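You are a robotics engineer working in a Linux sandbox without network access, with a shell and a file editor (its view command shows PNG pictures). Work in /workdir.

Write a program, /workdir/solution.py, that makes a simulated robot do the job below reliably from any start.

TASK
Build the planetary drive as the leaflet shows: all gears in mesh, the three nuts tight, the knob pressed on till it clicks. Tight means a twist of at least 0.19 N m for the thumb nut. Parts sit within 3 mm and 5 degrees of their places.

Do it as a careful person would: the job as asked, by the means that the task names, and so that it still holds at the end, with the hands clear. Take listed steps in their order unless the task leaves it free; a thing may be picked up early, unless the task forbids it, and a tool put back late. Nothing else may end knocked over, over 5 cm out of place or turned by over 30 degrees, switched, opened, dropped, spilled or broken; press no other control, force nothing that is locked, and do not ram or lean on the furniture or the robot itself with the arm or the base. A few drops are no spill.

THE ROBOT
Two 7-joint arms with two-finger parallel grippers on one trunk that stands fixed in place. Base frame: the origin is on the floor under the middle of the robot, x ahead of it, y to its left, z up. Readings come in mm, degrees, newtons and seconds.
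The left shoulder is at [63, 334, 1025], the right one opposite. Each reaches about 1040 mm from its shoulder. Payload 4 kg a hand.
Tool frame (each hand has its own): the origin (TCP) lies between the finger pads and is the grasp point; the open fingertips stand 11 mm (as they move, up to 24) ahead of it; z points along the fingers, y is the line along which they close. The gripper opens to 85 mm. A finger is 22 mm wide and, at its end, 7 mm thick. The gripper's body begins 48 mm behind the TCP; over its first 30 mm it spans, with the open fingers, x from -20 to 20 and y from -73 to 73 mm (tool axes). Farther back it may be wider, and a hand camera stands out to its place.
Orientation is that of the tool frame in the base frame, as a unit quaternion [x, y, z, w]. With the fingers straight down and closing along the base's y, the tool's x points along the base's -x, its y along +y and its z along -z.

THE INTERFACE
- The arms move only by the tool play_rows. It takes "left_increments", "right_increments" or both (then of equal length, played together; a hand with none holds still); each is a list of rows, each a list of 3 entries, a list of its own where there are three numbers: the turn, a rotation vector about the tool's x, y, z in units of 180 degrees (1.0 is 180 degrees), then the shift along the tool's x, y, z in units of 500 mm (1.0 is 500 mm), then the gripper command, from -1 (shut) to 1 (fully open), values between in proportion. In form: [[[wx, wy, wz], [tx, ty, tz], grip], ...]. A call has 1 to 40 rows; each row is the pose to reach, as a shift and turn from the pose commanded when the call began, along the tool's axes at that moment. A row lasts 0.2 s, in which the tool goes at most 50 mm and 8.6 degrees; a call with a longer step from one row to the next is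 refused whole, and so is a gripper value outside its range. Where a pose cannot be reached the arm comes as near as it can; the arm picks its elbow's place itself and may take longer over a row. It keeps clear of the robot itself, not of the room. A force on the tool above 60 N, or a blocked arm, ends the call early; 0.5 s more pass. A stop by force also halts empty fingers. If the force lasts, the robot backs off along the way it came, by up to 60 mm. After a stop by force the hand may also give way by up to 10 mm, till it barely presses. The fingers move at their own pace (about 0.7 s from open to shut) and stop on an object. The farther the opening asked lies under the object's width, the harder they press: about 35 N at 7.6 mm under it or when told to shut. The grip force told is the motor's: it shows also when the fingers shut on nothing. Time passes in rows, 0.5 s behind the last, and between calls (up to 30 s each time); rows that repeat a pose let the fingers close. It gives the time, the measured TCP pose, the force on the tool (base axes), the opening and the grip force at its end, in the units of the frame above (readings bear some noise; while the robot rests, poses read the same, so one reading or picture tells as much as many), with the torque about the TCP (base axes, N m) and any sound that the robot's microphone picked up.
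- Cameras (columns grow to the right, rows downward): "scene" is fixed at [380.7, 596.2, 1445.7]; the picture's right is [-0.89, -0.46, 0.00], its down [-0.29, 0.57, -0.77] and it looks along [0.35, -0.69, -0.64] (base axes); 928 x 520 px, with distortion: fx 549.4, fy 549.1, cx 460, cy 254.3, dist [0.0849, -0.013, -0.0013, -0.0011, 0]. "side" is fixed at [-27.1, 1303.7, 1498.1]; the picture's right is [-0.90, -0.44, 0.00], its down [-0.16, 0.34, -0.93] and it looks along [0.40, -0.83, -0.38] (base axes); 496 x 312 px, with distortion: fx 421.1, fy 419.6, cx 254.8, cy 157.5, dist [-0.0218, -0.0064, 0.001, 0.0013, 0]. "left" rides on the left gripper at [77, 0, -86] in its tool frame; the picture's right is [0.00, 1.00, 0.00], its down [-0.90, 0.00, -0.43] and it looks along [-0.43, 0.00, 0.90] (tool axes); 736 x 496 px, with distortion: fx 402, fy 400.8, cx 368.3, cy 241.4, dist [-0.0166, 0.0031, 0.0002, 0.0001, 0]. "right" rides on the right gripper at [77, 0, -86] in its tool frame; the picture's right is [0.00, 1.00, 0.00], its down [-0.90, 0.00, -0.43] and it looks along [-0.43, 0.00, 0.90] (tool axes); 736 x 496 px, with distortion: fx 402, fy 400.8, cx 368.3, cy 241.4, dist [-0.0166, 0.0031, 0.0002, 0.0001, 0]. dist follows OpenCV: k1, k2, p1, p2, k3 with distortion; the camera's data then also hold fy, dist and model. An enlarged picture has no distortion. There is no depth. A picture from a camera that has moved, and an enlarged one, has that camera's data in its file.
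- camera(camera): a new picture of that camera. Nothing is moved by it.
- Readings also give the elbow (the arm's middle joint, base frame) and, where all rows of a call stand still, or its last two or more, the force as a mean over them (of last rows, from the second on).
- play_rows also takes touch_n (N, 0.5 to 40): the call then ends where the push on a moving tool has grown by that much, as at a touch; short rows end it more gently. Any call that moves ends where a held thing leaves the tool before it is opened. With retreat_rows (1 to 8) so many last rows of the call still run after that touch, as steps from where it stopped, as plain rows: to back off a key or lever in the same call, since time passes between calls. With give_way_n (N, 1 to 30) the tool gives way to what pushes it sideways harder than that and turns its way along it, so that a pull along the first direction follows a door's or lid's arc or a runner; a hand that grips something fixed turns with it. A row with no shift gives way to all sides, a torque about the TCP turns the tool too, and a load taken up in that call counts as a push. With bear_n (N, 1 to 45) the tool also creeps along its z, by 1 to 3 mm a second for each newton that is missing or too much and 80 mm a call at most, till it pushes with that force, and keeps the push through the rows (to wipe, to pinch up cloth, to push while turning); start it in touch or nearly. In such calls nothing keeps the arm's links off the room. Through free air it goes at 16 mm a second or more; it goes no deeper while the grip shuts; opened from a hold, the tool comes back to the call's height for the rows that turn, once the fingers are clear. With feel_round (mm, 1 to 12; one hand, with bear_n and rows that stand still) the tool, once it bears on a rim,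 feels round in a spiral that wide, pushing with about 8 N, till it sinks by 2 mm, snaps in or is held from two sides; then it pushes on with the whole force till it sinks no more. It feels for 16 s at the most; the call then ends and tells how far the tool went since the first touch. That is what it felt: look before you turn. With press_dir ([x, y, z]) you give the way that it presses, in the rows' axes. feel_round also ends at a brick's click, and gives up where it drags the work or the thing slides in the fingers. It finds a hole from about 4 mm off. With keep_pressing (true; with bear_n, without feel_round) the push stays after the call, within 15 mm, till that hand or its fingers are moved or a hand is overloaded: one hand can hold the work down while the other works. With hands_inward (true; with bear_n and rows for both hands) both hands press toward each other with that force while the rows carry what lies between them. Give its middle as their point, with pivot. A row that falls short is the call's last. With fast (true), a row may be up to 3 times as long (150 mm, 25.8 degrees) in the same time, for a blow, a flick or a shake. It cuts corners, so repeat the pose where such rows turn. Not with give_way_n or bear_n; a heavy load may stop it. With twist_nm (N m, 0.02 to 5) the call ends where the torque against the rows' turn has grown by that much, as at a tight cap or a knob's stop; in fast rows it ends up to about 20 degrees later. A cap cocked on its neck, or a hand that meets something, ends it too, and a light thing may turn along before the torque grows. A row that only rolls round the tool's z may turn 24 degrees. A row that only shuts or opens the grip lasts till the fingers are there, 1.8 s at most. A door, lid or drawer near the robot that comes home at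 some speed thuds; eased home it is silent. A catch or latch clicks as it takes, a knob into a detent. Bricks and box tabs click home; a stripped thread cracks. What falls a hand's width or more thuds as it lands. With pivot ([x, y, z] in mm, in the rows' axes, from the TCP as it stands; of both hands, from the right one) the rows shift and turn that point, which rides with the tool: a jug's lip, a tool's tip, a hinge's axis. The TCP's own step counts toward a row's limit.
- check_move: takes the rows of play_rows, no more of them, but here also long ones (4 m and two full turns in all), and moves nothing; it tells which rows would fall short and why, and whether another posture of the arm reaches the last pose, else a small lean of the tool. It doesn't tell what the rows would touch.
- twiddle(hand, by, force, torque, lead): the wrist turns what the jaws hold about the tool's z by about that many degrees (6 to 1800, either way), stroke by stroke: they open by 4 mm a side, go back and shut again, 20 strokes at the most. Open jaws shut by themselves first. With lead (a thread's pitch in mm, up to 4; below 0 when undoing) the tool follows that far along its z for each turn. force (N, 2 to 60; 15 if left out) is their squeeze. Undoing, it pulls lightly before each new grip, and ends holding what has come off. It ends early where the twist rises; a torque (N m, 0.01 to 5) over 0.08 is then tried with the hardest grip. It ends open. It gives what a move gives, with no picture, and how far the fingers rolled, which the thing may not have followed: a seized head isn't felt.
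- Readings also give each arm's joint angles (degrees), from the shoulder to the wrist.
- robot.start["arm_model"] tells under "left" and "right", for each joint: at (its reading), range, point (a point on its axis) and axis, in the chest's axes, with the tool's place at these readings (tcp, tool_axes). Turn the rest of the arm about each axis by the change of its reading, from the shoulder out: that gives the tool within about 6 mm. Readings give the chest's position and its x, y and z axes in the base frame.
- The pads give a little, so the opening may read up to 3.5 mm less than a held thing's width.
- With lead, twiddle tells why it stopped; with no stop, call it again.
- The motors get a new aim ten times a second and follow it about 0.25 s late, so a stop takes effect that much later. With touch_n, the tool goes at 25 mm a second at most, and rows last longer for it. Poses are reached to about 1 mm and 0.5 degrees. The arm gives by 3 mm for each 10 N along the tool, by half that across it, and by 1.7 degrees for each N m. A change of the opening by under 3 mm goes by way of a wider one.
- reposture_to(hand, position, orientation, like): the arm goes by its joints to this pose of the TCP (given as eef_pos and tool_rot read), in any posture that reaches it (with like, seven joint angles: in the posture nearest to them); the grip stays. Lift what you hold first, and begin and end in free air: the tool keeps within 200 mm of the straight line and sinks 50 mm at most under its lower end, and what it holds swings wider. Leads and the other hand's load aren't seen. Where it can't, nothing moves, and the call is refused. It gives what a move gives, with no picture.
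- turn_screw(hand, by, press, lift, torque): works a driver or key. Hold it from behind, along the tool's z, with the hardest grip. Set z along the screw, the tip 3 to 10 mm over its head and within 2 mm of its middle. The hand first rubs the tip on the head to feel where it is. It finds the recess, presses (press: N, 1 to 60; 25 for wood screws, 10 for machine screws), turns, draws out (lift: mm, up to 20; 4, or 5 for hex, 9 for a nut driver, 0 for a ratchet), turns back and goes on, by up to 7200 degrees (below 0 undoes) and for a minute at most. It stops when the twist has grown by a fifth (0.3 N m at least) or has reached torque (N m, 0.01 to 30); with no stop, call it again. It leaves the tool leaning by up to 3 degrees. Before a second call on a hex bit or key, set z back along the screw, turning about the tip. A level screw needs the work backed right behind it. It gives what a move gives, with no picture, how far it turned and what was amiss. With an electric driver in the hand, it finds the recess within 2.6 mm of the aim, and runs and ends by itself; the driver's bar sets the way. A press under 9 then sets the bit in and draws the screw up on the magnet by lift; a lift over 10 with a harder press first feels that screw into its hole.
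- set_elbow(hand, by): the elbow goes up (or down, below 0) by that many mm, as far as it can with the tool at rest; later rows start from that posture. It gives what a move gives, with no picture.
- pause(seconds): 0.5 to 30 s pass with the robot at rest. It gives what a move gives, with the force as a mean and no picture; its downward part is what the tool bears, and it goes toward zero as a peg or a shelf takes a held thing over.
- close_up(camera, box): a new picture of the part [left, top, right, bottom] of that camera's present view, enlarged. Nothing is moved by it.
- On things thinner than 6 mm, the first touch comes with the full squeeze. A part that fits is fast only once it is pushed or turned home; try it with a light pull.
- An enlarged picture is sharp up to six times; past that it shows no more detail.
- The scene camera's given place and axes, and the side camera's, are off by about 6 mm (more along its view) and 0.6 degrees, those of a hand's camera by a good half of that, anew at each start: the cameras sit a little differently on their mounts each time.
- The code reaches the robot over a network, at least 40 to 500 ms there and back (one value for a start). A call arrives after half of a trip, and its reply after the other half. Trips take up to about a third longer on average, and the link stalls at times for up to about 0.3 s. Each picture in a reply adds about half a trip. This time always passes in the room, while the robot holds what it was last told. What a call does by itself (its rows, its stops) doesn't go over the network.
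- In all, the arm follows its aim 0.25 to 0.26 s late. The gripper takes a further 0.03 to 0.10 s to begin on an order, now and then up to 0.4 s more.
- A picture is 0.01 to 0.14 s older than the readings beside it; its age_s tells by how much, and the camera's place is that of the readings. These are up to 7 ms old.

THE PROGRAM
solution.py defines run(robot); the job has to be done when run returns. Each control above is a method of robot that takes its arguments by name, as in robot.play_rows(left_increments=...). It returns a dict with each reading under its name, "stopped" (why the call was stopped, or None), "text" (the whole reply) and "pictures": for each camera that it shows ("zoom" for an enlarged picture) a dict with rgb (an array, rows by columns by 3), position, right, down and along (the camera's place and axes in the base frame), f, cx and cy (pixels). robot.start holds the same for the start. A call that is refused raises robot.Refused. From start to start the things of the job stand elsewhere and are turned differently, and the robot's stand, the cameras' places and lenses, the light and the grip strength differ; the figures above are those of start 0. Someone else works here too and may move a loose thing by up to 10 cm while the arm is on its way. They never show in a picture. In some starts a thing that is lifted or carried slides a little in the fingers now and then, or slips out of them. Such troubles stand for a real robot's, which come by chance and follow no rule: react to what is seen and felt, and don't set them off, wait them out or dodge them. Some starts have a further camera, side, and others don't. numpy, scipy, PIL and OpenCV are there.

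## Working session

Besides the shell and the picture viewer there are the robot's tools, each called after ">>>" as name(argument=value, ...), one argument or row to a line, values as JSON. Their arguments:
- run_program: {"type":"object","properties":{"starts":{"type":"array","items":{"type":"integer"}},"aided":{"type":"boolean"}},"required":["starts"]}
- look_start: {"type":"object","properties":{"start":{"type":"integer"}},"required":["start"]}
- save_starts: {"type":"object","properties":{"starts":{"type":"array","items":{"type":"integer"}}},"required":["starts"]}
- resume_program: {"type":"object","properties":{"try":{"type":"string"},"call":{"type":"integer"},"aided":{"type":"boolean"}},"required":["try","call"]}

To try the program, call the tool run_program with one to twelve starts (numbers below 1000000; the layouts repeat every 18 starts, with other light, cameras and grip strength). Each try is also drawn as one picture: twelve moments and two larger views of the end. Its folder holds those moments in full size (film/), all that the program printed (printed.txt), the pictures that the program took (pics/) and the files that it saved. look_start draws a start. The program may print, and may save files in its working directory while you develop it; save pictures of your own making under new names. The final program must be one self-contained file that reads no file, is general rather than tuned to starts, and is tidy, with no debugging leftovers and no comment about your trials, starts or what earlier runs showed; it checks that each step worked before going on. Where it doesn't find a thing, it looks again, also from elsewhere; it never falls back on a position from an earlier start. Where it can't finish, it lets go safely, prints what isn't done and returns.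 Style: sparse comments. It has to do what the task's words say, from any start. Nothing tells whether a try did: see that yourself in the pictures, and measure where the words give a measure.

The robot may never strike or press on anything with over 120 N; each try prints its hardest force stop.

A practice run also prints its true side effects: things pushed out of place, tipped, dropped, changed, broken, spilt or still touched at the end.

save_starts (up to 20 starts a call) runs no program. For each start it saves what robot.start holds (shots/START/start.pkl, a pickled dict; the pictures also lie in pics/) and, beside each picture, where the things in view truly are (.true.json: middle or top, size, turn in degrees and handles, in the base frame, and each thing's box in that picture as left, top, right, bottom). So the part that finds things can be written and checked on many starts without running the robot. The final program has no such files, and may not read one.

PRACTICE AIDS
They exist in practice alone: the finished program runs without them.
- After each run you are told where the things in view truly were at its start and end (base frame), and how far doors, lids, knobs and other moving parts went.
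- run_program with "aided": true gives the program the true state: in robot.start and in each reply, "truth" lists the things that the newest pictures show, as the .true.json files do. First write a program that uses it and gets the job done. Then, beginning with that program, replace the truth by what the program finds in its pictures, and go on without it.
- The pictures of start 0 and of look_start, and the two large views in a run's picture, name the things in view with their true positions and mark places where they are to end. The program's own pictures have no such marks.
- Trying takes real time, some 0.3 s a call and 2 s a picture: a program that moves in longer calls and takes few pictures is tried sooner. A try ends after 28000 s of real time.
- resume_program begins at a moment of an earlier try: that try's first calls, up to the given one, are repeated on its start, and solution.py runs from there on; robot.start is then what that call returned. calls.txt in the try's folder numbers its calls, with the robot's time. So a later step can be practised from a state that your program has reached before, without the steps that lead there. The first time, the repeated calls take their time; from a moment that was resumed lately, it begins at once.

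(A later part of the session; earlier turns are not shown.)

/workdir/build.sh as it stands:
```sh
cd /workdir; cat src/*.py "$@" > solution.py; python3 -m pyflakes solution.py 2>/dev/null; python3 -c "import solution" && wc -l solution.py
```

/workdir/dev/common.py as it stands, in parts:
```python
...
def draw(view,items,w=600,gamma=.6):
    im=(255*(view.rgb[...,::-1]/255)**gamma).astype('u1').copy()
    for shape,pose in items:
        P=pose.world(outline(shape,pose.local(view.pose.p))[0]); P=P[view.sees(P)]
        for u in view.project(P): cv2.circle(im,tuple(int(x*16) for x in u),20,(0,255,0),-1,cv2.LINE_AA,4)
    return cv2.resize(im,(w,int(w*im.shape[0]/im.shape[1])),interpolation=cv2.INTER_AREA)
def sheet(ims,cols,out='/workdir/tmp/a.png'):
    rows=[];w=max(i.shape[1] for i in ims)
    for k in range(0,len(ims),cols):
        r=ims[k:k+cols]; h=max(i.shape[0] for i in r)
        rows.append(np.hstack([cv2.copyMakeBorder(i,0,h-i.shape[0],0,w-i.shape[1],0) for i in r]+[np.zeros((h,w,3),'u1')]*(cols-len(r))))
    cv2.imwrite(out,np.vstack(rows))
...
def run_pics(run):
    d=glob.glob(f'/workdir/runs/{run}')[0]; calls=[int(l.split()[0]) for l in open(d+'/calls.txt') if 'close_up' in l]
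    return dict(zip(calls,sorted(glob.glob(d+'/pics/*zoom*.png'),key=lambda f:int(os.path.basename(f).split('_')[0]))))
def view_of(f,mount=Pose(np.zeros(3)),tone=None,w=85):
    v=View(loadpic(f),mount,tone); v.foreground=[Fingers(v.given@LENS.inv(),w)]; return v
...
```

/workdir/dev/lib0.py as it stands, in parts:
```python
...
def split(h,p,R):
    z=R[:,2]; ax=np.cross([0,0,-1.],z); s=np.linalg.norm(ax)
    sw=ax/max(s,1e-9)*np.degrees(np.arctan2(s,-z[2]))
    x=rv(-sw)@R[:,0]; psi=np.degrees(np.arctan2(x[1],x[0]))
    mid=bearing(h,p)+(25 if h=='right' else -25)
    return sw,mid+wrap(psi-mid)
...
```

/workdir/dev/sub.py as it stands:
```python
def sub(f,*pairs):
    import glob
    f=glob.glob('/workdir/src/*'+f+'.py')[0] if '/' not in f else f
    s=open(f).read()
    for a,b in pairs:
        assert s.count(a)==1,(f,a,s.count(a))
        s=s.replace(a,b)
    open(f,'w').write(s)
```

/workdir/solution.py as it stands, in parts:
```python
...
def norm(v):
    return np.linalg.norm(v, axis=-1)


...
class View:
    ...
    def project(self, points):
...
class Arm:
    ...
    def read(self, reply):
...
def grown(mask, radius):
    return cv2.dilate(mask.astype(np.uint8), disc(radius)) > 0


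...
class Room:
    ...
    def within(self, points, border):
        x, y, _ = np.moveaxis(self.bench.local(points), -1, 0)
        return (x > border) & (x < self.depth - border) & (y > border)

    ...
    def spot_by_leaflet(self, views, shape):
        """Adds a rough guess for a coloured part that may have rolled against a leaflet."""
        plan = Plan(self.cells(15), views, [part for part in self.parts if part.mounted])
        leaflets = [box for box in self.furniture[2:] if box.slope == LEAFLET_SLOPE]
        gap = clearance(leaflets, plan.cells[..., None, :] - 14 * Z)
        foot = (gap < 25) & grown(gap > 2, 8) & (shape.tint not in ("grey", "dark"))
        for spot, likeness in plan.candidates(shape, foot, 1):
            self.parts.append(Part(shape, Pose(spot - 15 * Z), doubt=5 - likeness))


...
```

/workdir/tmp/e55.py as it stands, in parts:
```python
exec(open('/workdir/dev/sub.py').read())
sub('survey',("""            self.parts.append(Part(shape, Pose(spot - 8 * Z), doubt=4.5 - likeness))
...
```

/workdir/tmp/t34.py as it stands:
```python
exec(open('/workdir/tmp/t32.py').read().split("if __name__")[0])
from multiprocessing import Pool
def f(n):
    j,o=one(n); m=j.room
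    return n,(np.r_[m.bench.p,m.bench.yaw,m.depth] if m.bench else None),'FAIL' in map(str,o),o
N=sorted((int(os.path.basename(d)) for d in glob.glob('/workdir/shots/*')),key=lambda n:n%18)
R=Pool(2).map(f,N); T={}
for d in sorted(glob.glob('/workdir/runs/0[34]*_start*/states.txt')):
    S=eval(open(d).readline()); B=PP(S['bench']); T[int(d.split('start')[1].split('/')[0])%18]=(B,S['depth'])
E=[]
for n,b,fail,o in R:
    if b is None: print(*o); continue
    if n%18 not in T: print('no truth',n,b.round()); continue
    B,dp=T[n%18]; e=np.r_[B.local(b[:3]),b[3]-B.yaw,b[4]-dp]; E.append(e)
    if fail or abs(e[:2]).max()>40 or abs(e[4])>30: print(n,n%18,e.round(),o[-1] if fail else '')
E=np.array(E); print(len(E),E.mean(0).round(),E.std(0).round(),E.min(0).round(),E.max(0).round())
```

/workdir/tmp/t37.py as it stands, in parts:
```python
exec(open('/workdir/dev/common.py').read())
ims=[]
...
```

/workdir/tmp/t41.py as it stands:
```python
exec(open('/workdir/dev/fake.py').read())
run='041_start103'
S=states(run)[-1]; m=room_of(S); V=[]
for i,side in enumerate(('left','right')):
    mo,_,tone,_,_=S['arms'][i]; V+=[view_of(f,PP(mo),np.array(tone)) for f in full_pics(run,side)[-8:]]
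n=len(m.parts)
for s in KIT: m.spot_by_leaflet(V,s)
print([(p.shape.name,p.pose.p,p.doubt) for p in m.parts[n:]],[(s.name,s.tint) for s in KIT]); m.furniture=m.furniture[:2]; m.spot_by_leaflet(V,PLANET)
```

```bash
cd /workdir && python3 - <<'EOF'
exec(open('/workdir/dev/sub.py').read())
sub('survey',("foot = (gap < 25) & grown(gap > 2, 8) & (","foot = (gap < 25) & grown(gap > 2, 8) & self.within(plan.cells, 60) & ("))
EOF
python3 tmp/t41.py | cut -c1-120; python3 tmp/t34.py | tail -3; sh build.sh; rm -rf tmp/src_046; cp -r src tmp/src_046; grep -n "#" solution.py | grep -v -- "----" | cut -c1-150; md5sum solution.py
```

```text
[('planet gear', array([845.54,  67.58, 741.5 ]), np.float64(4.314049624888387))] [('ring gear', 'red'), ('gear cover', 
138 12 [-20.  -4. -13.  -0.  32.] 
104 14 [ -9. -52.  -2.   0.  16.] 
78 [-6.  2.  1. -0.  0.] [ 9. 13.  9.  0. 17.] [ -28.  -52.  -21.   -1. -114.] [20. 27. 23.  0. 32.]
2116 solution.py
14:# Lengths are in mm, angles in degrees, forces in N.
117:    solids: tuple             # (bore radius, outer radius, bottom, top)
118:    rims: tuple               # circular edges: (radius, z, fillet)
119:    walls: tuple = ()         # cylinders seen in outline: (radius, bottom, top)
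120:    teeth: int = 0            # a tooth lies on +x
121:    flank: tuple = ()         # (radius, half thickness) along a tooth
122:    trio: object = None       # a shape that is repeated at the three studs
123:    bands: tuple = ()         # where to grip, the first one for mounting: (half width, bottom, top)
124:    reversible: bool = False  # either face may be up
455:    slope: float = 90   # of the face at low x
934:                    for detour in detours[1::2]]   # round the front of the leaflet
1257:        for piece in blobs(blue & ~top, 60):   # an arm may cut across the top
1387:FAIR = 0.38   # the share of its edges by which a part is recognised
1392:    tool: Pose      # in the part's frame
1517:        if "out of reach" in self.reply["text"]:   # leaning outward eases both the wrist and the elbow
1669:    place: np.ndarray   # of the part's foot, in the base's frame
1670:    travel: float       # from where it meets its guide down to its seat
1678:SNUG, TWISTS = 0.16, (0.3, 0.27, 0.24, 0.22, 0.21)   # N m; the later twists are for fingers that slip before the first
1686:        self.hands = []      # the arms that reach the work
1687:        self.hand = None     # the one at work; it has measured the base
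1699:        for arm in self.arms:   # the hands may be in the way
2018:        if not held or step.shape is not KNOB:   # the click is the knob's proof
2026:            tip = min(0.3 * lean, 7.7) * X + (max(1.8 + 11 * R[0, 2], 3) + rise) * Z   # the pads cover the whole rim
68e9774fd784715751edd9d69a728305  solution.py
```

>>> run_program(
  starts=[306,307,308,309,310,311,312,313,314,315],
)

```text
start 306: the program ran to its end; ended at 1875 s after 789 calls; force stops 0; side effects: none; picture: runs/046_start306/film.png
truly, at the start (base frame, mm): drive base middle [721.0, -102.0, 783.0], turned -83.0 degrees; brass bush middle [656.0, -514.0, 746.0], turned -176.0 degrees; planet gear middle [600.0, 239.0, 755.0], turned 155.0 degrees; brass bush middle [566.0, -261.0, 748.0], turned 59.0 degrees; planet gear middle [578.0, -40.0, 747.0], turned -94.0 degrees; brass bush middle [535.0, -207.0, 748.0], turned -119.0 degrees; planet gear middle [880.0, 164.0, 747.0], turned 167.0 degrees; sun gear middle [528.0, -470.0, 762.0], turned -45.0 degrees; ring gear middle [723.0, 95.0, 755.0], turned -86.0 degrees; gear cover middle [759.0, -443.0, 756.0], turned -73.0 degrees; thumb nut middle [696.0, -319.0, 755.0], turned -129.0 degrees; thumb nut middle [566.0, -149.0, 747.0], turned -112.0 degrees; thumb nut middle [561.0, -304.0, 747.0], turned -90.0 degrees; hand knob middle [583.0, 144.0, 758.0], turned 143.0 degrees; knurled nut middle [636.0, 550.0, 830.0], turned -90.0 degrees; shaft bracket middle [677.0, 550.0, 823.0], turned -90.0 degrees
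truly, at the end (base frame, mm): drive base middle [721.0, -103.0, 783.0], turned -83.0 degrees; planet gear middle [705.0, -139.0, 805.0], turned 29.0 degrees; brass bush middle [697.0, -70.0, 806.0], turned 65.0 degrees; planet gear middle [697.0, -70.0, 805.0], turned -89.0 degrees; brass bush middle [704.0, -139.0, 806.0], turned -99.0 degrees; planet gear middle [760.0, -98.0, 805.0], turned 175.0 degrees; sun gear middle [721.0, -102.0, 820.0], turned -24.0 degrees; ring gear middle [721.0, -103.0, 805.0], turned -49.0 degrees; gear cover middle [721.0, -103.0, 823.0], turned -83.0 degrees; thumb nut middle [705.0, -140.0, 826.0], turned -84.0 degrees; thumb nut middle [696.0, -70.0, 826.0], turned -145.0 degrees; thumb nut middle [761.0, -98.0, 826.0], turned -72.0 degrees; hand knob middle [721.0, -102.0, 842.0], turned 120.0 degrees; knurled nut middle [636.0, 550.0, 830.0], turned -90.0 degrees; sun gear board middle [706.0, -369.0, 744.0], turned -90.0 degrees; rack jaw middle [670.0, 540.0, 817.0], turned 90.0 degrees
The planetary drive is built.

start 307: the program ran to its end; ended at 1727 s after 692 calls; force stops 0; side effects: none; picture: runs/046_start307/film.png
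truly, at the start (base frame, mm): drive base middle [732.0, -110.0, 783.0], turned -90.0 degrees; brass bush middle [622.0, -336.0, 756.0], turned -23.0 degrees; planet gear middle [881.0, 183.0, 747.0], turned -8.0 degrees; brass bush middle [573.0, -512.0, 748.0], turned -25.0 degrees; planet gear middle [584.0, 111.0, 753.0], turned 0.0 degrees; brass bush middle [768.0, -299.0, 756.0], turned 135.0 degrees; planet gear middle [614.0, 207.0, 755.0], turned -157.0 degrees; sun gear middle [572.0, -90.0, 762.0], turned -147.0 degrees; ring gear middle [744.0, 63.0, 755.0], turned 176.0 degrees; gear cover middle [793.0, -435.0, 756.0], turned 93.0 degrees; thumb nut middle [557.0, -258.0, 747.0], turned 167.0 degrees; thumb nut middle [565.0, -192.0, 747.0], turned -114.0 degrees; thumb nut middle [655.0, -218.0, 751.0], turned 16.0 degrees; hand knob middle [573.0, 54.0, 750.0], turned -174.0 degrees; sun gear board middle [707.0, -355.0, 744.0], turned -90.0 degrees; ring gear board middle [707.0, 135.0, 744.0], turned -90.0 degrees
truly, at the end (base frame, mm): drive base middle [732.0, -110.0, 783.0], turned -90.0 degrees; brass bush middle [712.0, -75.0, 806.0], turned 37.0 degrees; planet gear middle [713.0, -75.0, 805.0], turned -1.0 degrees; brass bush middle [712.0, -145.0, 806.0], turned 2.0 degrees; planet gear middle [772.0, -110.0, 805.0], turned 120.0 degrees; brass bush middle [772.0, -110.0, 806.0], turned 146.0 degrees; planet gear middle [712.0, -145.0, 805.0], turned -96.0 degrees; sun gear middle [732.0, -110.0, 820.0], turned 179.0 degrees; ring gear middle [732.0, -110.0, 805.0], turned -176.0 degrees; gear cover middle [733.0, -110.0, 823.0], turned 151.0 degrees; thumb nut middle [712.0, -75.0, 826.0], turned 146.0 degrees; thumb nut middle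 [773.0, -110.0, 826.0], turned -164.0 degrees; thumb nut middle [712.0, -145.0, 826.0], turned -6.0 degrees; hand knob middle [732.0, -110.0, 842.0], turned 173.0 degrees; knurled nut middle [636.0, 550.0, 830.0], turned -90.0 degrees; sun gear board middle [707.0, -355.0, 744.0], turned -90.0 degrees
The planetary drive is built.

start 308: the program ran to its end; ended at 1911 s after 811 calls; force stops 0; side effects: none; picture: runs/046_start308/film.png
truly, at the start (base frame, mm): drive base middle [736.0, -73.0, 783.0], turned -94.0 degrees; brass bush middle [612.0, -47.0, 748.0], turned -34.0 degrees; planet gear middle [892.0, 279.0, 747.0], turned -166.0 degrees; brass bush middle [569.0, -130.0, 748.0], turned 167.0 degrees; planet gear middle [743.0, 295.0, 755.0], turned -112.0 degrees; brass bush middle [553.0, -241.0, 748.0], turned -53.0 degrees; planet gear middle [572.0, 270.0, 753.0], turned 52.0 degrees; sun gear middle [597.0, 12.0, 762.0], turned -37.0 degrees; ring gear middle [719.0, 147.0, 755.0], turned -91.0 degrees; gear cover middle [730.0, -391.0, 756.0], turned -177.0 degrees; thumb nut middle [569.0, -338.0, 747.0], turned 77.0 degrees; thumb nut middle [634.0, -221.0, 755.0], turned -102.0 degrees; thumb nut middle [683.0, -256.0, 755.0], turned -7.0 degrees; hand knob middle [563.0, 116.0, 753.0], turned -73.0 degrees; sun gear board middle [707.0, -305.0, 744.0], turned -90.0 degrees; ring gear board middle [692.0, 195.0, 744.0], turned -91.0 degrees
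truly, at the end (base frame, mm): drive base middle [735.0, -73.0, 783.0], turned -94.0 degrees; brass bush middle [776.0, -75.0, 806.0], turned -113.0 degrees; planet gear middle [775.0, -75.0, 805.0], turned -171.0 degrees; brass bush middle [718.0, -36.0, 806.0], turned 158.0 degrees; planet gear middle [714.0, -106.0, 805.0], turned -76.0 degrees; brass bush middle [713.0, -106.0, 806.0], turned 6.0 degrees; planet gear middle [717.0, -36.0, 805.0], turned 21.0 degrees; sun gear middle [736.0, -73.0, 820.0], turned 87.0 degrees; ring gear middle [736.0, -73.0, 805.0], turned -67.0 degrees; gear cover middle [736.0, -73.0, 823.0], turned -94.0 degrees; thumb nut middle [776.0, -75.0, 826.0], turned -120.0 degrees; thumb nut middle [717.0, -37.0, 826.0], turned -76.0 degrees; thumb nut middle [713.0, -107.0, 826.0], turned 56.0 degrees; hand knob middle [736.0, -73.0, 842.0], turned -47.0 degrees; knurled nut middle [636.0, 600.0, 830.0], turned -90.0 degrees; rack jaw middle [670.0, 590.0, 817.0], turned 90.0 degrees
Setback: the right arm was stopped: stopped in row 6 (right hand): the held thing left the tool; the commanded pose is now the measured one.
Setback: no thumb nut lies where one seemed to.
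Setback: no thumb nut lies where one seemed to.
The planetary drive is built.

start 309: the program ran to its end; ended at 1951 s after 703 calls; force stops 0; side effects: none; picture: runs/046_start309/film.png
truly, at the start (base frame, mm): drive base middle [717.0, -109.0, 783.0], turned -94.0 degrees; brass bush middle [769.0, -222.0, 756.0], turned -45.0 degrees; planet gear middle [826.0, 253.0, 753.0], turned 76.0 degrees; brass bush middle [568.0, -390.0, 748.0], turned -144.0 degrees; planet gear middle [563.0, 105.0, 747.0], turned -2.0 degrees; brass bush middle [822.0, -279.0, 756.0], turned -152.0 degrees; planet gear middle [562.0, 272.0, 747.0], turned 84.0 degrees; sun gear middle [592.0, -54.0, 762.0], turned 163.0 degrees; ring gear middle [735.0, 88.0, 755.0], turned -90.0 degrees; gear cover middle [752.0, -398.0, 756.0], turned -88.0 degrees; thumb nut middle [737.0, -299.0, 755.0], turned -176.0 degrees; thumb nut middle [725.0, -513.0, 747.0], turned -66.0 degrees; thumb nut middle [562.0, -129.0, 747.0], turned -119.0 degrees; hand knob middle [582.0, -228.0, 750.0], turned 72.0 degrees; ring gear board middle [707.0, 135.0, 744.0], turned -90.0 degrees; sun gear board middle [715.0, -344.0, 744.0], turned -88.0 degrees
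truly, at the end (base frame, mm): drive base middle [717.0, -109.0, 783.0], turned -94.0 degrees; brass bush middle [699.0, -73.0, 806.0], turned -52.0 degrees; planet gear middle [757.0, -111.0, 805.0], turned 69.0 degrees; brass bush middle [694.0, -143.0, 806.0], turned -103.0 degrees; planet gear middle [694.0, -143.0, 805.0], turned -52.0 degrees; brass bush middle [757.0, -112.0, 806.0], turned -158.0 degrees; planet gear middle [699.0, -73.0, 805.0], turned 44.0 degrees; sun gear middle [717.0, -109.0, 820.0], turned 176.0 degrees; ring gear middle [717.0, -109.0, 805.0], turned -60.0 degrees; gear cover middle [717.0, -109.0, 823.0], turned -95.0 degrees; thumb nut middle [694.0, -143.0, 826.0], turned -141.0 degrees; thumb nut middle [757.0, -112.0, 826.0], turned 44.0 degrees; thumb nut middle [699.0, -73.0, 826.0], turned -88.0 degrees; hand knob middle [717.0, -109.0, 842.0], turned 73.0 degrees; knurled nut middle [636.0, 550.0, 830.0], turned -90.0 degrees; sun gear board middle [715.0, -344.0, 744.0], turned -88.0 degrees
The planetary drive is built.

start 310: the program ran to its end; ended at 1618 s after 745 calls; force stops 0; side effects: none; picture: runs/046_start310/film.png
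truly, at the start (base frame, mm): drive base middle [561.0, 552.0, 783.0], turned -43.0 degrees; brass bush middle [813.0, 222.0, 748.0], turned 88.0 degrees; planet gear middle [147.0, 733.0, 747.0], turned -151.0 degrees; brass bush middle [557.0, 379.0, 756.0], turned -68.0 degrees; planet gear middle [477.0, 942.0, 747.0], turned -91.0 degrees; brass bush middle [501.0, 450.0, 748.0], turned 169.0 degrees; planet gear middle [289.0, 895.0, 747.0], turned 129.0 degrees; sun gear middle [479.0, 392.0, 762.0], turned 20.0 degrees; ring gear middle [369.0, 634.0, 755.0], turned 137.0 degrees; gear cover middle [776.0, 333.0, 756.0], turned -47.0 degrees; thumb nut middle [439.0, 447.0, 747.0], turned -90.0 degrees; thumb nut middle [859.0, 441.0, 747.0], turned 25.0 degrees; thumb nut middle [704.0, 146.0, 747.0], turned 162.0 degrees; hand knob middle [284.0, 719.0, 758.0], turned 122.0 degrees; ring gear board middle [369.0, 701.0, 744.0], turned -45.0 degrees; door middle [334.0, -334.0, 999.0], turned to 0.0 degrees (shut 0.0, open 100.0)
truly, at the end (base frame, mm): drive base middle [561.0, 552.0, 783.0], turned -44.0 degrees; planet gear middle [522.0, 561.0, 805.0], turned -144.0 degrees; planet gear middle [589.0, 581.0, 805.0], turned -97.0 degrees; brass bush middle [573.0, 513.0, 806.0], turned 167.0 degrees; planet gear middle [572.0, 514.0, 805.0], turned 118.0 degrees; sun gear middle [561.0, 553.0, 820.0], turned 16.0 degrees; ring gear middle [560.0, 552.0, 805.0], turned 111.0 degrees; gear cover middle [561.0, 553.0, 823.0], turned -43.0 degrees; thumb nut middle [573.0, 513.0, 826.0], turned -5.0 degrees; thumb nut middle [589.0, 582.0, 826.0], turned 5.0 degrees; thumb nut middle [522.0, 562.0, 826.0], turned -160.0 degrees; hand knob middle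 [561.0, 553.0, 842.0], turned 120.0 degrees; door middle [334.0, -334.0, 999.0], turned to 0.0 degrees (shut 0.0, open 100.0); new pinion middle [189.0, 839.0, 754.0], turned -45.0 degrees; spares tray middle [189.0, 839.0, 749.0], turned -45.0 degrees; ring gear board middle [369.0, 701.0, 744.0], turned -45.0 degrees
truly, parts that move: door turns from 0 (shut) to 100 (open) degrees: 0 at the start, 0 to 0 on the way, 0 at the end
Setback: the fingers missed the planet gear.
Setback: no planet gear lies where one seemed to.
Setback: no thumb nut lies where one seemed to.
Setback: no hand knob lies where one seemed to.
The planetary drive is built.

start 311: the program ran to its end; ended at 1794 s after 748 calls; force stops 0; side effects: none; picture: runs/046_start311/film.png
truly, at the start (base frame, mm): drive base middle [731.0, -94.0, 783.0], turned -89.0 degrees; brass bush middle [602.0, -108.0, 748.0], turned 54.0 degrees; planet gear middle [856.0, 256.0, 747.0], turned -52.0 degrees; brass bush middle [569.0, -315.0, 748.0], turned 92.0 degrees; planet gear middle [673.0, 249.0, 755.0], turned -90.0 degrees; brass bush middle [537.0, -373.0, 748.0], turned -18.0 degrees; planet gear middle [560.0, 257.0, 755.0], turned -148.0 degrees; sun gear middle [586.0, -204.0, 762.0], turned -21.0 degrees; ring gear middle [701.0, 104.0, 755.0], turned -90.0 degrees; gear cover middle [742.0, -410.0, 756.0], turned -90.0 degrees; thumb nut middle [590.0, -275.0, 750.0], turned 134.0 degrees; thumb nut middle [889.0, -376.0, 747.0], turned 6.0 degrees; thumb nut middle [674.0, -297.0, 755.0], turned 118.0 degrees; hand knob middle [615.0, -41.0, 750.0], turned 110.0 degrees; sun gear board middle [707.0, -355.0, 744.0], turned -90.0 degrees; ring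 gear board middle [673.0, 151.0, 744.0], turned -90.0 degrees
truly, at the end (base frame, mm): drive base middle [731.0, -94.0, 783.0], turned -89.0 degrees; brass bush middle [772.0, -94.0, 806.0], turned 54.0 degrees; planet gear middle [711.0, -60.0, 805.0], turned -72.0 degrees; brass bush middle [711.0, -60.0, 806.0], turned 148.0 degrees; planet gear middle [712.0, -130.0, 805.0], turned -70.0 degrees; brass bush middle [712.0, -130.0, 806.0], turned -7.0 degrees; planet gear middle [772.0, -93.0, 805.0], turned -47.0 degrees; sun gear middle [731.0, -94.0, 820.0], turned -30.0 degrees; ring gear middle [733.0, -95.0, 805.0], turned -55.0 degrees; gear cover middle [730.0, -94.0, 823.0], turned -89.0 degrees; thumb nut middle [711.0, -130.0, 826.0], turned 50.0 degrees; thumb nut middle [772.0, -94.0, 826.0], turned 12.0 degrees; thumb nut middle [710.0, -60.0, 826.0], turned -40.0 degrees; hand knob middle [731.0, -94.0, 842.0], turned 71.0 degrees; knurled nut middle [636.0, 550.0, 830.0], turned -90.0 degrees; sun gear board middle [707.0, -355.0, 744.0], turned -90.0 degrees
The planetary drive is built.

start 312: the program ran to its end; ended at 2024 s after 785 calls; force stops 0; side effects: none; picture: runs/046_start312/film.png
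truly, at the start (base frame, mm): drive base middle [701.0, -66.0, 783.0], turned -82.0 degrees; brass bush middle [908.0, -323.0, 748.0], turned -88.0 degrees; planet gear middle [562.0, 187.0, 747.0], turned 177.0 degrees; brass bush middle [678.0, -461.0, 748.0], turned -164.0 degrees; planet gear middle [798.0, 342.0, 752.0], turned 109.0 degrees; brass bush middle [575.0, 20.0, 748.0], turned 167.0 degrees; planet gear middle [571.0, 266.0, 747.0], turned -80.0 degrees; sun gear middle [566.0, -82.0, 762.0], turned -96.0 degrees; ring gear middle [744.0, 150.0, 755.0], turned -91.0 degrees; gear cover middle [742.0, -360.0, 756.0], turned -90.0 degrees; thumb nut middle [623.0, -205.0, 755.0], turned 114.0 degrees; thumb nut middle [855.0, -357.0, 747.0], turned 13.0 degrees; thumb nut middle [546.0, -419.0, 747.0], turned 21.0 degrees; hand knob middle [555.0, 92.0, 750.0], turned 106.0 degrees; sun gear board middle [707.0, -305.0, 744.0], turned -90.0 degrees
truly, at the end (base frame, mm): drive base middle [700.0, -66.0, 783.0], turned -82.0 degrees; planet gear middle [675.0, -35.0, 805.0], turned 154.0 degrees; planet gear middle [740.0, -60.0, 805.0], turned 59.0 degrees; brass bush middle [675.0, -34.0, 806.0], turned 156.0 degrees; planet gear middle [685.0, -103.0, 805.0], turned -114.0 degrees; sun gear middle [701.0, -66.0, 820.0], turned -82.0 degrees; ring gear middle [700.0, -65.0, 805.0], turned -56.0 degrees; gear cover middle [701.0, -66.0, 823.0], turned -82.0 degrees; thumb nut middle [685.0, -104.0, 826.0], turned -167.0 degrees; thumb nut middle [676.0, -34.0, 826.0], turned 32.0 degrees; thumb nut middle [740.0, -61.0, 826.0], turned -142.0 degrees; hand knob middle [701.0, -66.0, 842.0], turned 171.0 degrees; knurled nut middle [636.0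, 600.0, 830.0], turned -90.0 degrees; sun gear board middle [707.0, -305.0, 744.0], turned -90.0 degrees; rack jaw middle [670.0, 590.0, 817.0], turned 90.0 degrees; shaft bracket middle [677.0, 600.0, 823.0], turned -90.0 degrees
Setback: the left arm was stopped: stopped in row 10 (left hand): the held thing left the tool; the commanded pose is now the measured one.
Setback: the thumb nut can't be brought to its place as it is held.
The planetary drive is built.

start 313: the program ran to its end; ended at 1916 s after 787 calls; force stops 0; side effects: none; picture: runs/046_start313/film.png
truly, at the start (base frame, mm): drive base middle [730.0, -57.0, 783.0], turned -95.0 degrees; brass bush middle [560.0, 43.0, 748.0], turned 165.0 degrees; planet gear middle [984.0, 227.0, 747.0], turned 37.0 degrees; brass bush middle [554.0, -205.0, 748.0], turned -104.0 degrees; planet gear middle [695.0, 310.0, 755.0], turned 176.0 degrees; brass bush middle [627.0, -361.0, 756.0], turned -19.0 degrees; planet gear middle [559.0, 162.0, 747.0], turned -28.0 degrees; sun gear middle [599.0, -85.0, 762.0], turned -59.0 degrees; ring gear middle [735.0, 138.0, 755.0], turned -90.0 degrees; gear cover middle [788.0, -378.0, 756.0], turned -86.0 degrees; thumb nut middle [537.0, -113.0, 747.0], turned -167.0 degrees; thumb nut middle [585.0, -464.0, 747.0], turned -8.0 degrees; thumb nut middle [568.0, -287.0, 747.0], turned 114.0 degrees; hand knob middle [602.0, 241.0, 758.0], turned -97.0 degrees; ring gear board middle [707.0, 185.0, 744.0], turned -90.0 degrees; new pinion middle [677.0, 410.0, 754.0], turned -90.0 degrees
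truly, at the end (base frame, mm): drive base middle [730.0, -57.0, 783.0], turned -95.0 degrees; planet gear middle [770.0, -59.0, 805.0], turned 44.0 degrees; planet gear middle [707.0, -90.0, 805.0], turned -173.0 degrees; planet gear middle [712.0, -20.0, 805.0], turned 42.0 degrees; sun gear middle [730.0, -57.0, 820.0], turned -65.0 degrees; ring gear middle [730.0, -57.0, 805.0], turned -60.0 degrees; gear cover middle [731.0, -57.0, 823.0], turned -95.0 degrees; thumb nut middle [712.0, -20.0, 826.0], turned -44.0 degrees; thumb nut middle [707.0, -90.0, 826.0], turned 86.0 degrees; thumb nut middle [770.0, -60.0, 826.0], turned -137.0 degrees; hand knob middle [730.0, -57.0, 842.0], turned -116.0 degrees; knurled nut middle [636.0, 600.0, 830.0], turned -90.0 degrees; sun gear board middle [707.0, -305.0, 744.0], turned -90.0 degrees; rack jaw middle [670.0, 590.0, 817.0], turned 90.0 degrees; shaft bracket middle [677.0, 600.0, 823.0], turned -90.0 degrees; stripped pinion middle [677.0, 599.0, 795.0], turned 0.0 degrees
The planetary drive is built.

start 314: the program ran to its end; ended at 1819 s after 774 calls; force stops 0; side effects: none; picture: runs/046_start314/film.png
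truly, at the start (base frame, mm): drive base middle [733.0, -110.0, 783.0], turned -90.0 degrees; brass bush middle [616.0, -35.0, 748.0], turned 11.0 degrees; planet gear middle [567.0, 272.0, 754.0], turned -17.0 degrees; brass bush middle [569.0, -99.0, 748.0], turned -47.0 degrees; planet gear middle [564.0, 126.0, 755.0], turned -65.0 degrees; brass bush middle [552.0, -365.0, 748.0], turned -98.0 degrees; planet gear middle [640.0, 236.0, 755.0], turned -123.0 degrees; sun gear middle [556.0, -243.0, 762.0], turned -83.0 degrees; ring gear middle [691.0, 90.0, 755.0], turned -89.0 degrees; gear cover middle [758.0, -380.0, 756.0], turned 179.0 degrees; thumb nut middle [724.0, -500.0, 750.0], turned -103.0 degrees; thumb nut middle [605.0, -178.0, 747.0], turned -57.0 degrees; thumb nut middle [557.0, -307.0, 747.0], turned 46.0 degrees; hand knob middle [616.0, -81.0, 750.0], turned -46.0 degrees; ring gear board middle [663.0, 137.0, 744.0], turned -89.0 degrees; sun gear board middle [716.0, -360.0, 744.0], turned -91.0 degrees
truly, at the end (base frame, mm): drive base middle [733.0, -110.0, 783.0], turned -90.0 degrees; brass bush middle [713.0, -75.0, 806.0], turned -12.0 degrees; planet gear middle [773.0, -110.0, 805.0], turned -144.0 degrees; brass bush middle [774.0, -110.0, 806.0], turned -33.0 degrees; planet gear middle [713.0, -76.0, 805.0], turned -72.0 degrees; brass bush middle [713.0, -145.0, 806.0], turned -99.0 degrees; planet gear middle [714.0, -145.0, 805.0], turned -95.0 degrees; sun gear middle [733.0, -110.0, 820.0], turned -90.0 degrees; ring gear middle [734.0, -110.0, 805.0], turned -56.0 degrees; gear cover middle [733.0, -110.0, 823.0], turned -89.0 degrees; thumb nut middle [713.0, -145.0, 826.0], turned -99.0 degrees; thumb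 nut middle [713.0, -75.0, 826.0], turned -77.0 degrees; thumb nut middle [774.0, -110.0, 826.0], turned 52.0 degrees; hand knob middle [733.0, -110.0, 842.0], turned -47.0 degrees; knurled nut middle [636.0, 550.0, 830.0], turned -90.0 degrees; sun gear board middle [716.0, -360.0, 744.0], turned -91.0 degrees
Setback: the thumb nut can't be brought to its place as it is held.
The planetary drive is built.

start 315: the program ran to its end; ended at 1035 s after 439 calls; force stops 0; side effects: none; picture: runs/046_start315/film.png
truly, at the start (base frame, mm): drive base middle [660.0, -206.0, 783.0], turned 16.0 degrees; brass bush middle [837.0, -354.0, 746.0], turned -97.0 degrees; planet gear middle [956.0, 71.0, 747.0], turned 65.0 degrees; brass bush middle [562.0, -521.0, 748.0], turned -58.0 degrees; planet gear middle [552.0, 61.0, 747.0], turned 47.0 degrees; brass bush middle [721.0, -605.0, 748.0], turned -20.0 degrees; planet gear middle [581.0, -30.0, 752.0], turned 58.0 degrees; sun gear middle [661.0, -347.0, 770.0], turned -107.0 degrees; ring gear middle [735.0, -12.0, 755.0], turned -90.0 degrees; gear cover middle [742.0, -510.0, 756.0], turned -90.0 degrees; thumb nut middle [618.0, -453.0, 755.0], turned -60.0 degrees; thumb nut middle [548.0, -338.0, 747.0], turned -96.0 degrees; thumb nut middle [733.0, -365.0, 755.0], turned -179.0 degrees; hand knob middle [521.0, -198.0, 750.0], turned -149.0 degrees; ring gear board middle [707.0, 35.0, 744.0], turned -90.0 degrees
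truly, at the end (base frame, mm): drive base middle [660.0, -206.0, 783.0], turned 16.0 degrees; brass bush middle [840.0, -359.0, 746.0], turned 11.0 degrees; planet gear middle [956.0, 71.0, 747.0], turned 65.0 degrees; brass bush middle [649.0, -167.0, 806.0], turned -28.0 degrees; planet gear middle [552.0, 61.0, 747.0], turned 47.0 degrees; brass bush middle [699.0, -217.0, 806.0], turned -19.0 degrees; planet gear middle [581.0, -30.0, 752.0], turned 58.0 degrees; sun gear middle [661.0, -347.0, 770.0], turned -107.0 degrees; ring gear middle [735.0, -12.0, 755.0], turned -90.0 degrees; gear cover middle [742.0, -510.0, 756.0], turned -90.0 degrees; thumb nut middle [618.0, -453.0, 755.0], turned -60.0 degrees; thumb nut middle [548.0, -338.0, 747.0], turned -96.0 degrees; thumb nut middle [733.0, -365.0, 755.0], turned -179.0 degrees; hand knob middle [521.0, -198.0, 750.0], turned -149.0 degrees; knurled nut middle [636.0, 450.0, 830.0], turned -90.0 degrees; shaft bracket middle [677.0, 450.0, 823.0], turned -90.0 degrees
Setback: the fingers missed the brass bush.
Setback: the brass bush has slipped out of the fingers.
Setback: the fingers have no room at the brass bush.
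Setback: the fingers have no room at the brass bush.
Setback: the fingers have no room at the brass bush.
Setback: the fingers have no room at the brass bush.
Setback: the fingers have no room at the brass bush.
Setback: the fingers have no room at the brass bush.
Setback: the fingers have no room at the brass bush.
Setback: the fingers have no room at the brass bush.
Setback: the fingers have no room at the brass bush.
Setback: the fingers have no room at the brass bush.
Setback: the fingers have no room at the brass bush.
Setback: the fingers have no room at the brass bush.
Setback: the fingers have no room at the brass bush.
Setback: the fingers have no room at the brass bush.
Stopped: too many setbacks.
Not done: brass bush, planet gear, planet gear, planet gear, sun gear, ring gear, gear cover, thumb nut, thumb nut, thumb nut, hand knob.
```

```bash
cd /workdir; cp solution.py tmp/solution_046.py; cat > tmp/t42.py <<'EOF'
exec(open('/workdir/dev/common.py').read())
P=run_pics('046_start315'); pt=np.array([838,-356,746.]); ims=[]; L=[]
for c,f in P.items():
    v=view_of(f); u=v.project(pt)
    if norm(u-v.size/2)<170 and len(ims)<15:
        im=draw(v,[],300); cv2.putText(im,str(c),(5,20),0,.6,(0,0,255),2); ims.append(im)
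sheet(ims,5)
EOF
python3 tmp/t42.py; cat > dev/ends.py <<'EOF'
exec(open('/workdir/dev/common.py').read())
ims=[]
for d in sorted(glob.glob(f'/workdir/runs/{sys.argv[1]}_start*')):
    im=cv2.imread(sorted(glob.glob(d+'/film/*.png'))[-1]); im=cv2.resize(im,(480,480*im.shape[0]//im.shape[1]),interpolation=cv2.INTER_AREA); im=(255*(im/255)**.75).astype('u1'); cv2.putText(im,d.split('start')[1],(5,20),0,.7,(0,0,255),2); ims.append(im)
sheet(ims,4,'/workdir/tmp/b.png')
EOF
python3 dev/ends.py 046
```

```text
(no output)
```

View /workdir/tmp/a.png

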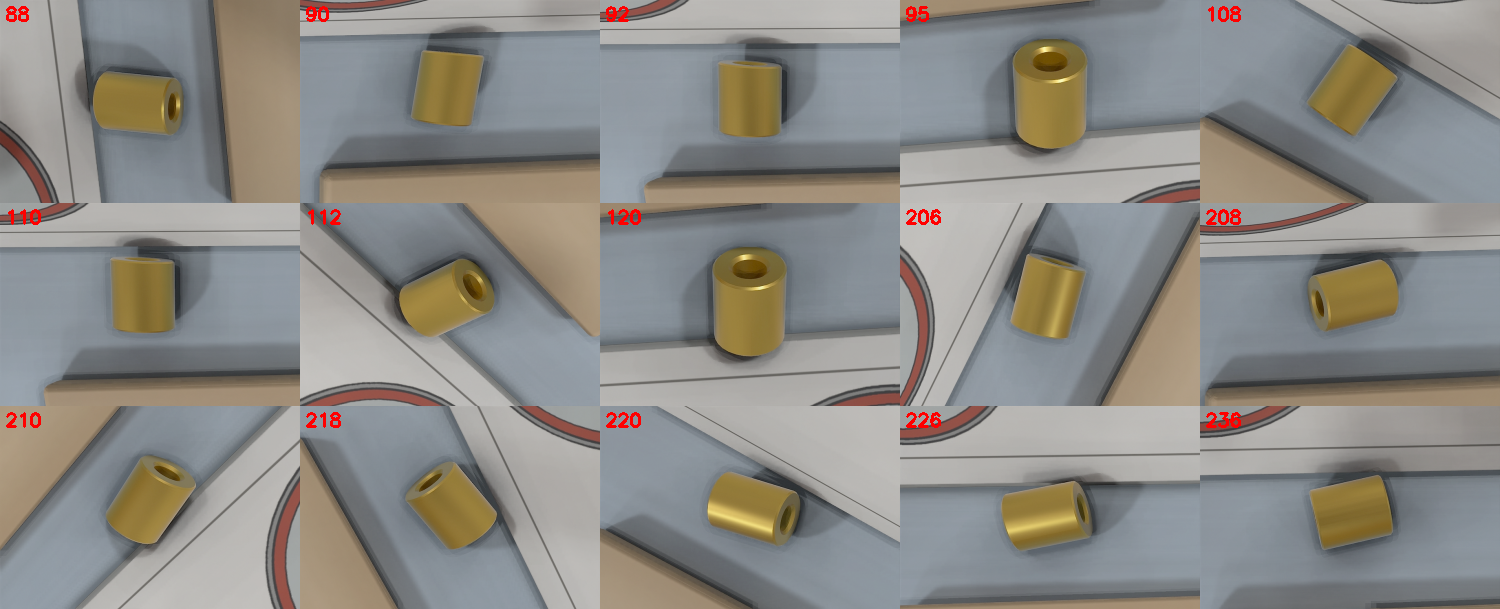

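View /workdir/tmp/b.png

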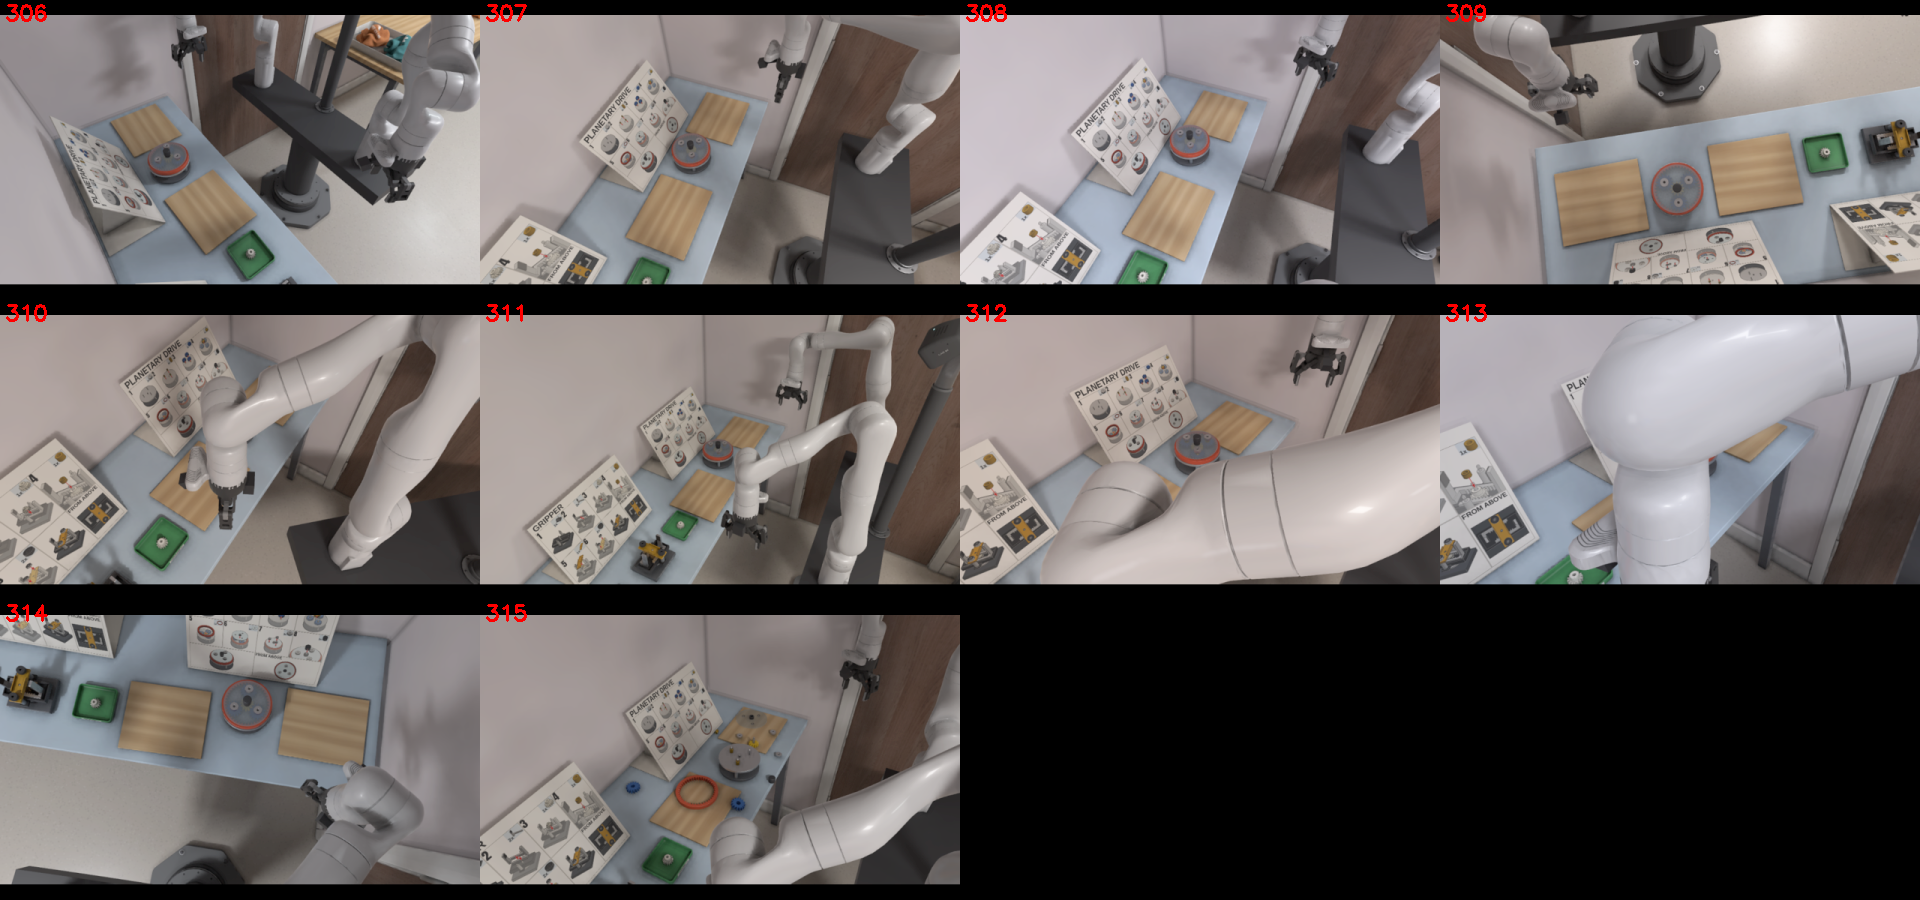

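```bash
cd /workdir && for d in runs/*_start*; do n=${d##*start}; if [ $((n%18)) = 9 ] && [ -f $d/trace.txt ]; then echo == $d; grep -E "locate brass bush . \[ 8[234]" -m1 -A9 $d/trace.txt | grep -v rearrange | cut -c1-130; fi; done | tail -48; sed -n 92,125p runs/046_start315/calls.txt | tr '\n' ';'
```

```text
== runs/015_start9
136 c55   locate brass bush 2 [ 844.92 -354.8   746.94] tilt 87 0.65
143 c57   locate brass bush 3 [ 844.8  -355.02  747.56] tilt 90 0.68
159 c62   inspect left [0.06 0.02 0.87] 0.07 0.64 0.64
171 c67   inspect right [-0.05  0.09 -1.18] -0.09 0.64 0.64
184 c72   inspect left [-0.13 -0.2   0.99] 0.05 0.63 0.63
198 c77   inspect right [ 0.2   0.26 -0.78] -0.11 0.62 0.62
209 c82      {'touch_n': 5}  [ 829.1 -354.8  768.8] [-0.6  0.   0.1] 24.1
211 c84   reach right brass bush lean 100 world 10 cost 14.3 glance 0.88 ()
216 c87   load [ 0.8   0.12 -0.62] [-0.02  0.21  0.13] [0.88, 0.88] 0.88 12.9
== runs/023_start27
187 c85   locate brass bush 2 [ 829.11 -353.16  745.86] tilt 91 0.68
193 c87   locate brass bush 3 [ 844.65 -354.8   746.36] tilt 89 0.65
193 c87 make_room
203 c91   locate brass bush 2 [ 844.03 -355.75  744.36] tilt 91 0.83
209 c93   locate brass bush 3 [ 845.2  -354.91  745.24] tilt 89 0.84
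218 c97   locate brass bush 2 [ 828.57 -353.1   743.24] tilt 82 0.57
226 c99   locate brass bush 3 [ 844.67 -354.94  747.21] tilt 92 0.56
226 c99 make_room
== runs/024_start45
== runs/031_start207
== runs/033_start225
183 c81   locate brass bush 2 [ 844.74 -355.01  747.28] tilt 93 0.7
190 c83   locate brass bush 3 [ 828.8  -352.98  746.93] tilt 89 0.68
220 c90      {'touch_n': 5}  [ 825.3 -353.   768.3] [ 0.2  0.6 -0.2] 23.5
220 c90   reach right brass bush lean 72 world 18 cost 11.93 glance 0.95 ()
224 c92      {'touch_n': 5}  [ 825.4 -353.2  779.3] [-0.9 -0.1  0. ] 12.7
226 c93   inland 320 [ 0.  0. 38.] [ 0.  0. 38.]
228 c95   load [-0.04 -0.11  0.29] [ 0. -0. -0.] [0.88, 0.88] 0.88 12.7
238 c98      {'touch_n': 2.5} STOP [646.3  98.3 772.4] [-0.3 -0.5  0.6] 12.7
243 c100   set down True
92 224.0 s close_up;93 229.4 s play_rows;94 236.4 s play_rows;95 236.8 s close_up;96 239.7 s play_rows;97 241.8 s play_rows;98 243.9 s play_rows;99 245.7 s play_rows;100 248.6 s pause;101 250.9 s play_rows;102 254.0 s play_rows;103 255.7 s play_rows;104 256.1 s close_up;105 259.6 s play_rows;106 260.0 s close_up;107 264.4 s play_rows;108 264.8 s close_up;109 267.1 s play_rows;110 267.5 s close_up;111 274.4 s play_rows;112 274.8 s close_up;113 280.0 s play_rows;114 282.5 s play_rows;115 285.4 s reposture_to;116 288.7 s reposture_to;117 291.8 s reposture_to;118 294.8 s reposture_to;119 297.3 s play_rows;120 297.7 s close_up;121 299.9 s play_rows;122 302.2 s play_rows;123 304.5 s play_rows;124 306.9 s play_rows;125 309.1 s play_rows;
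```

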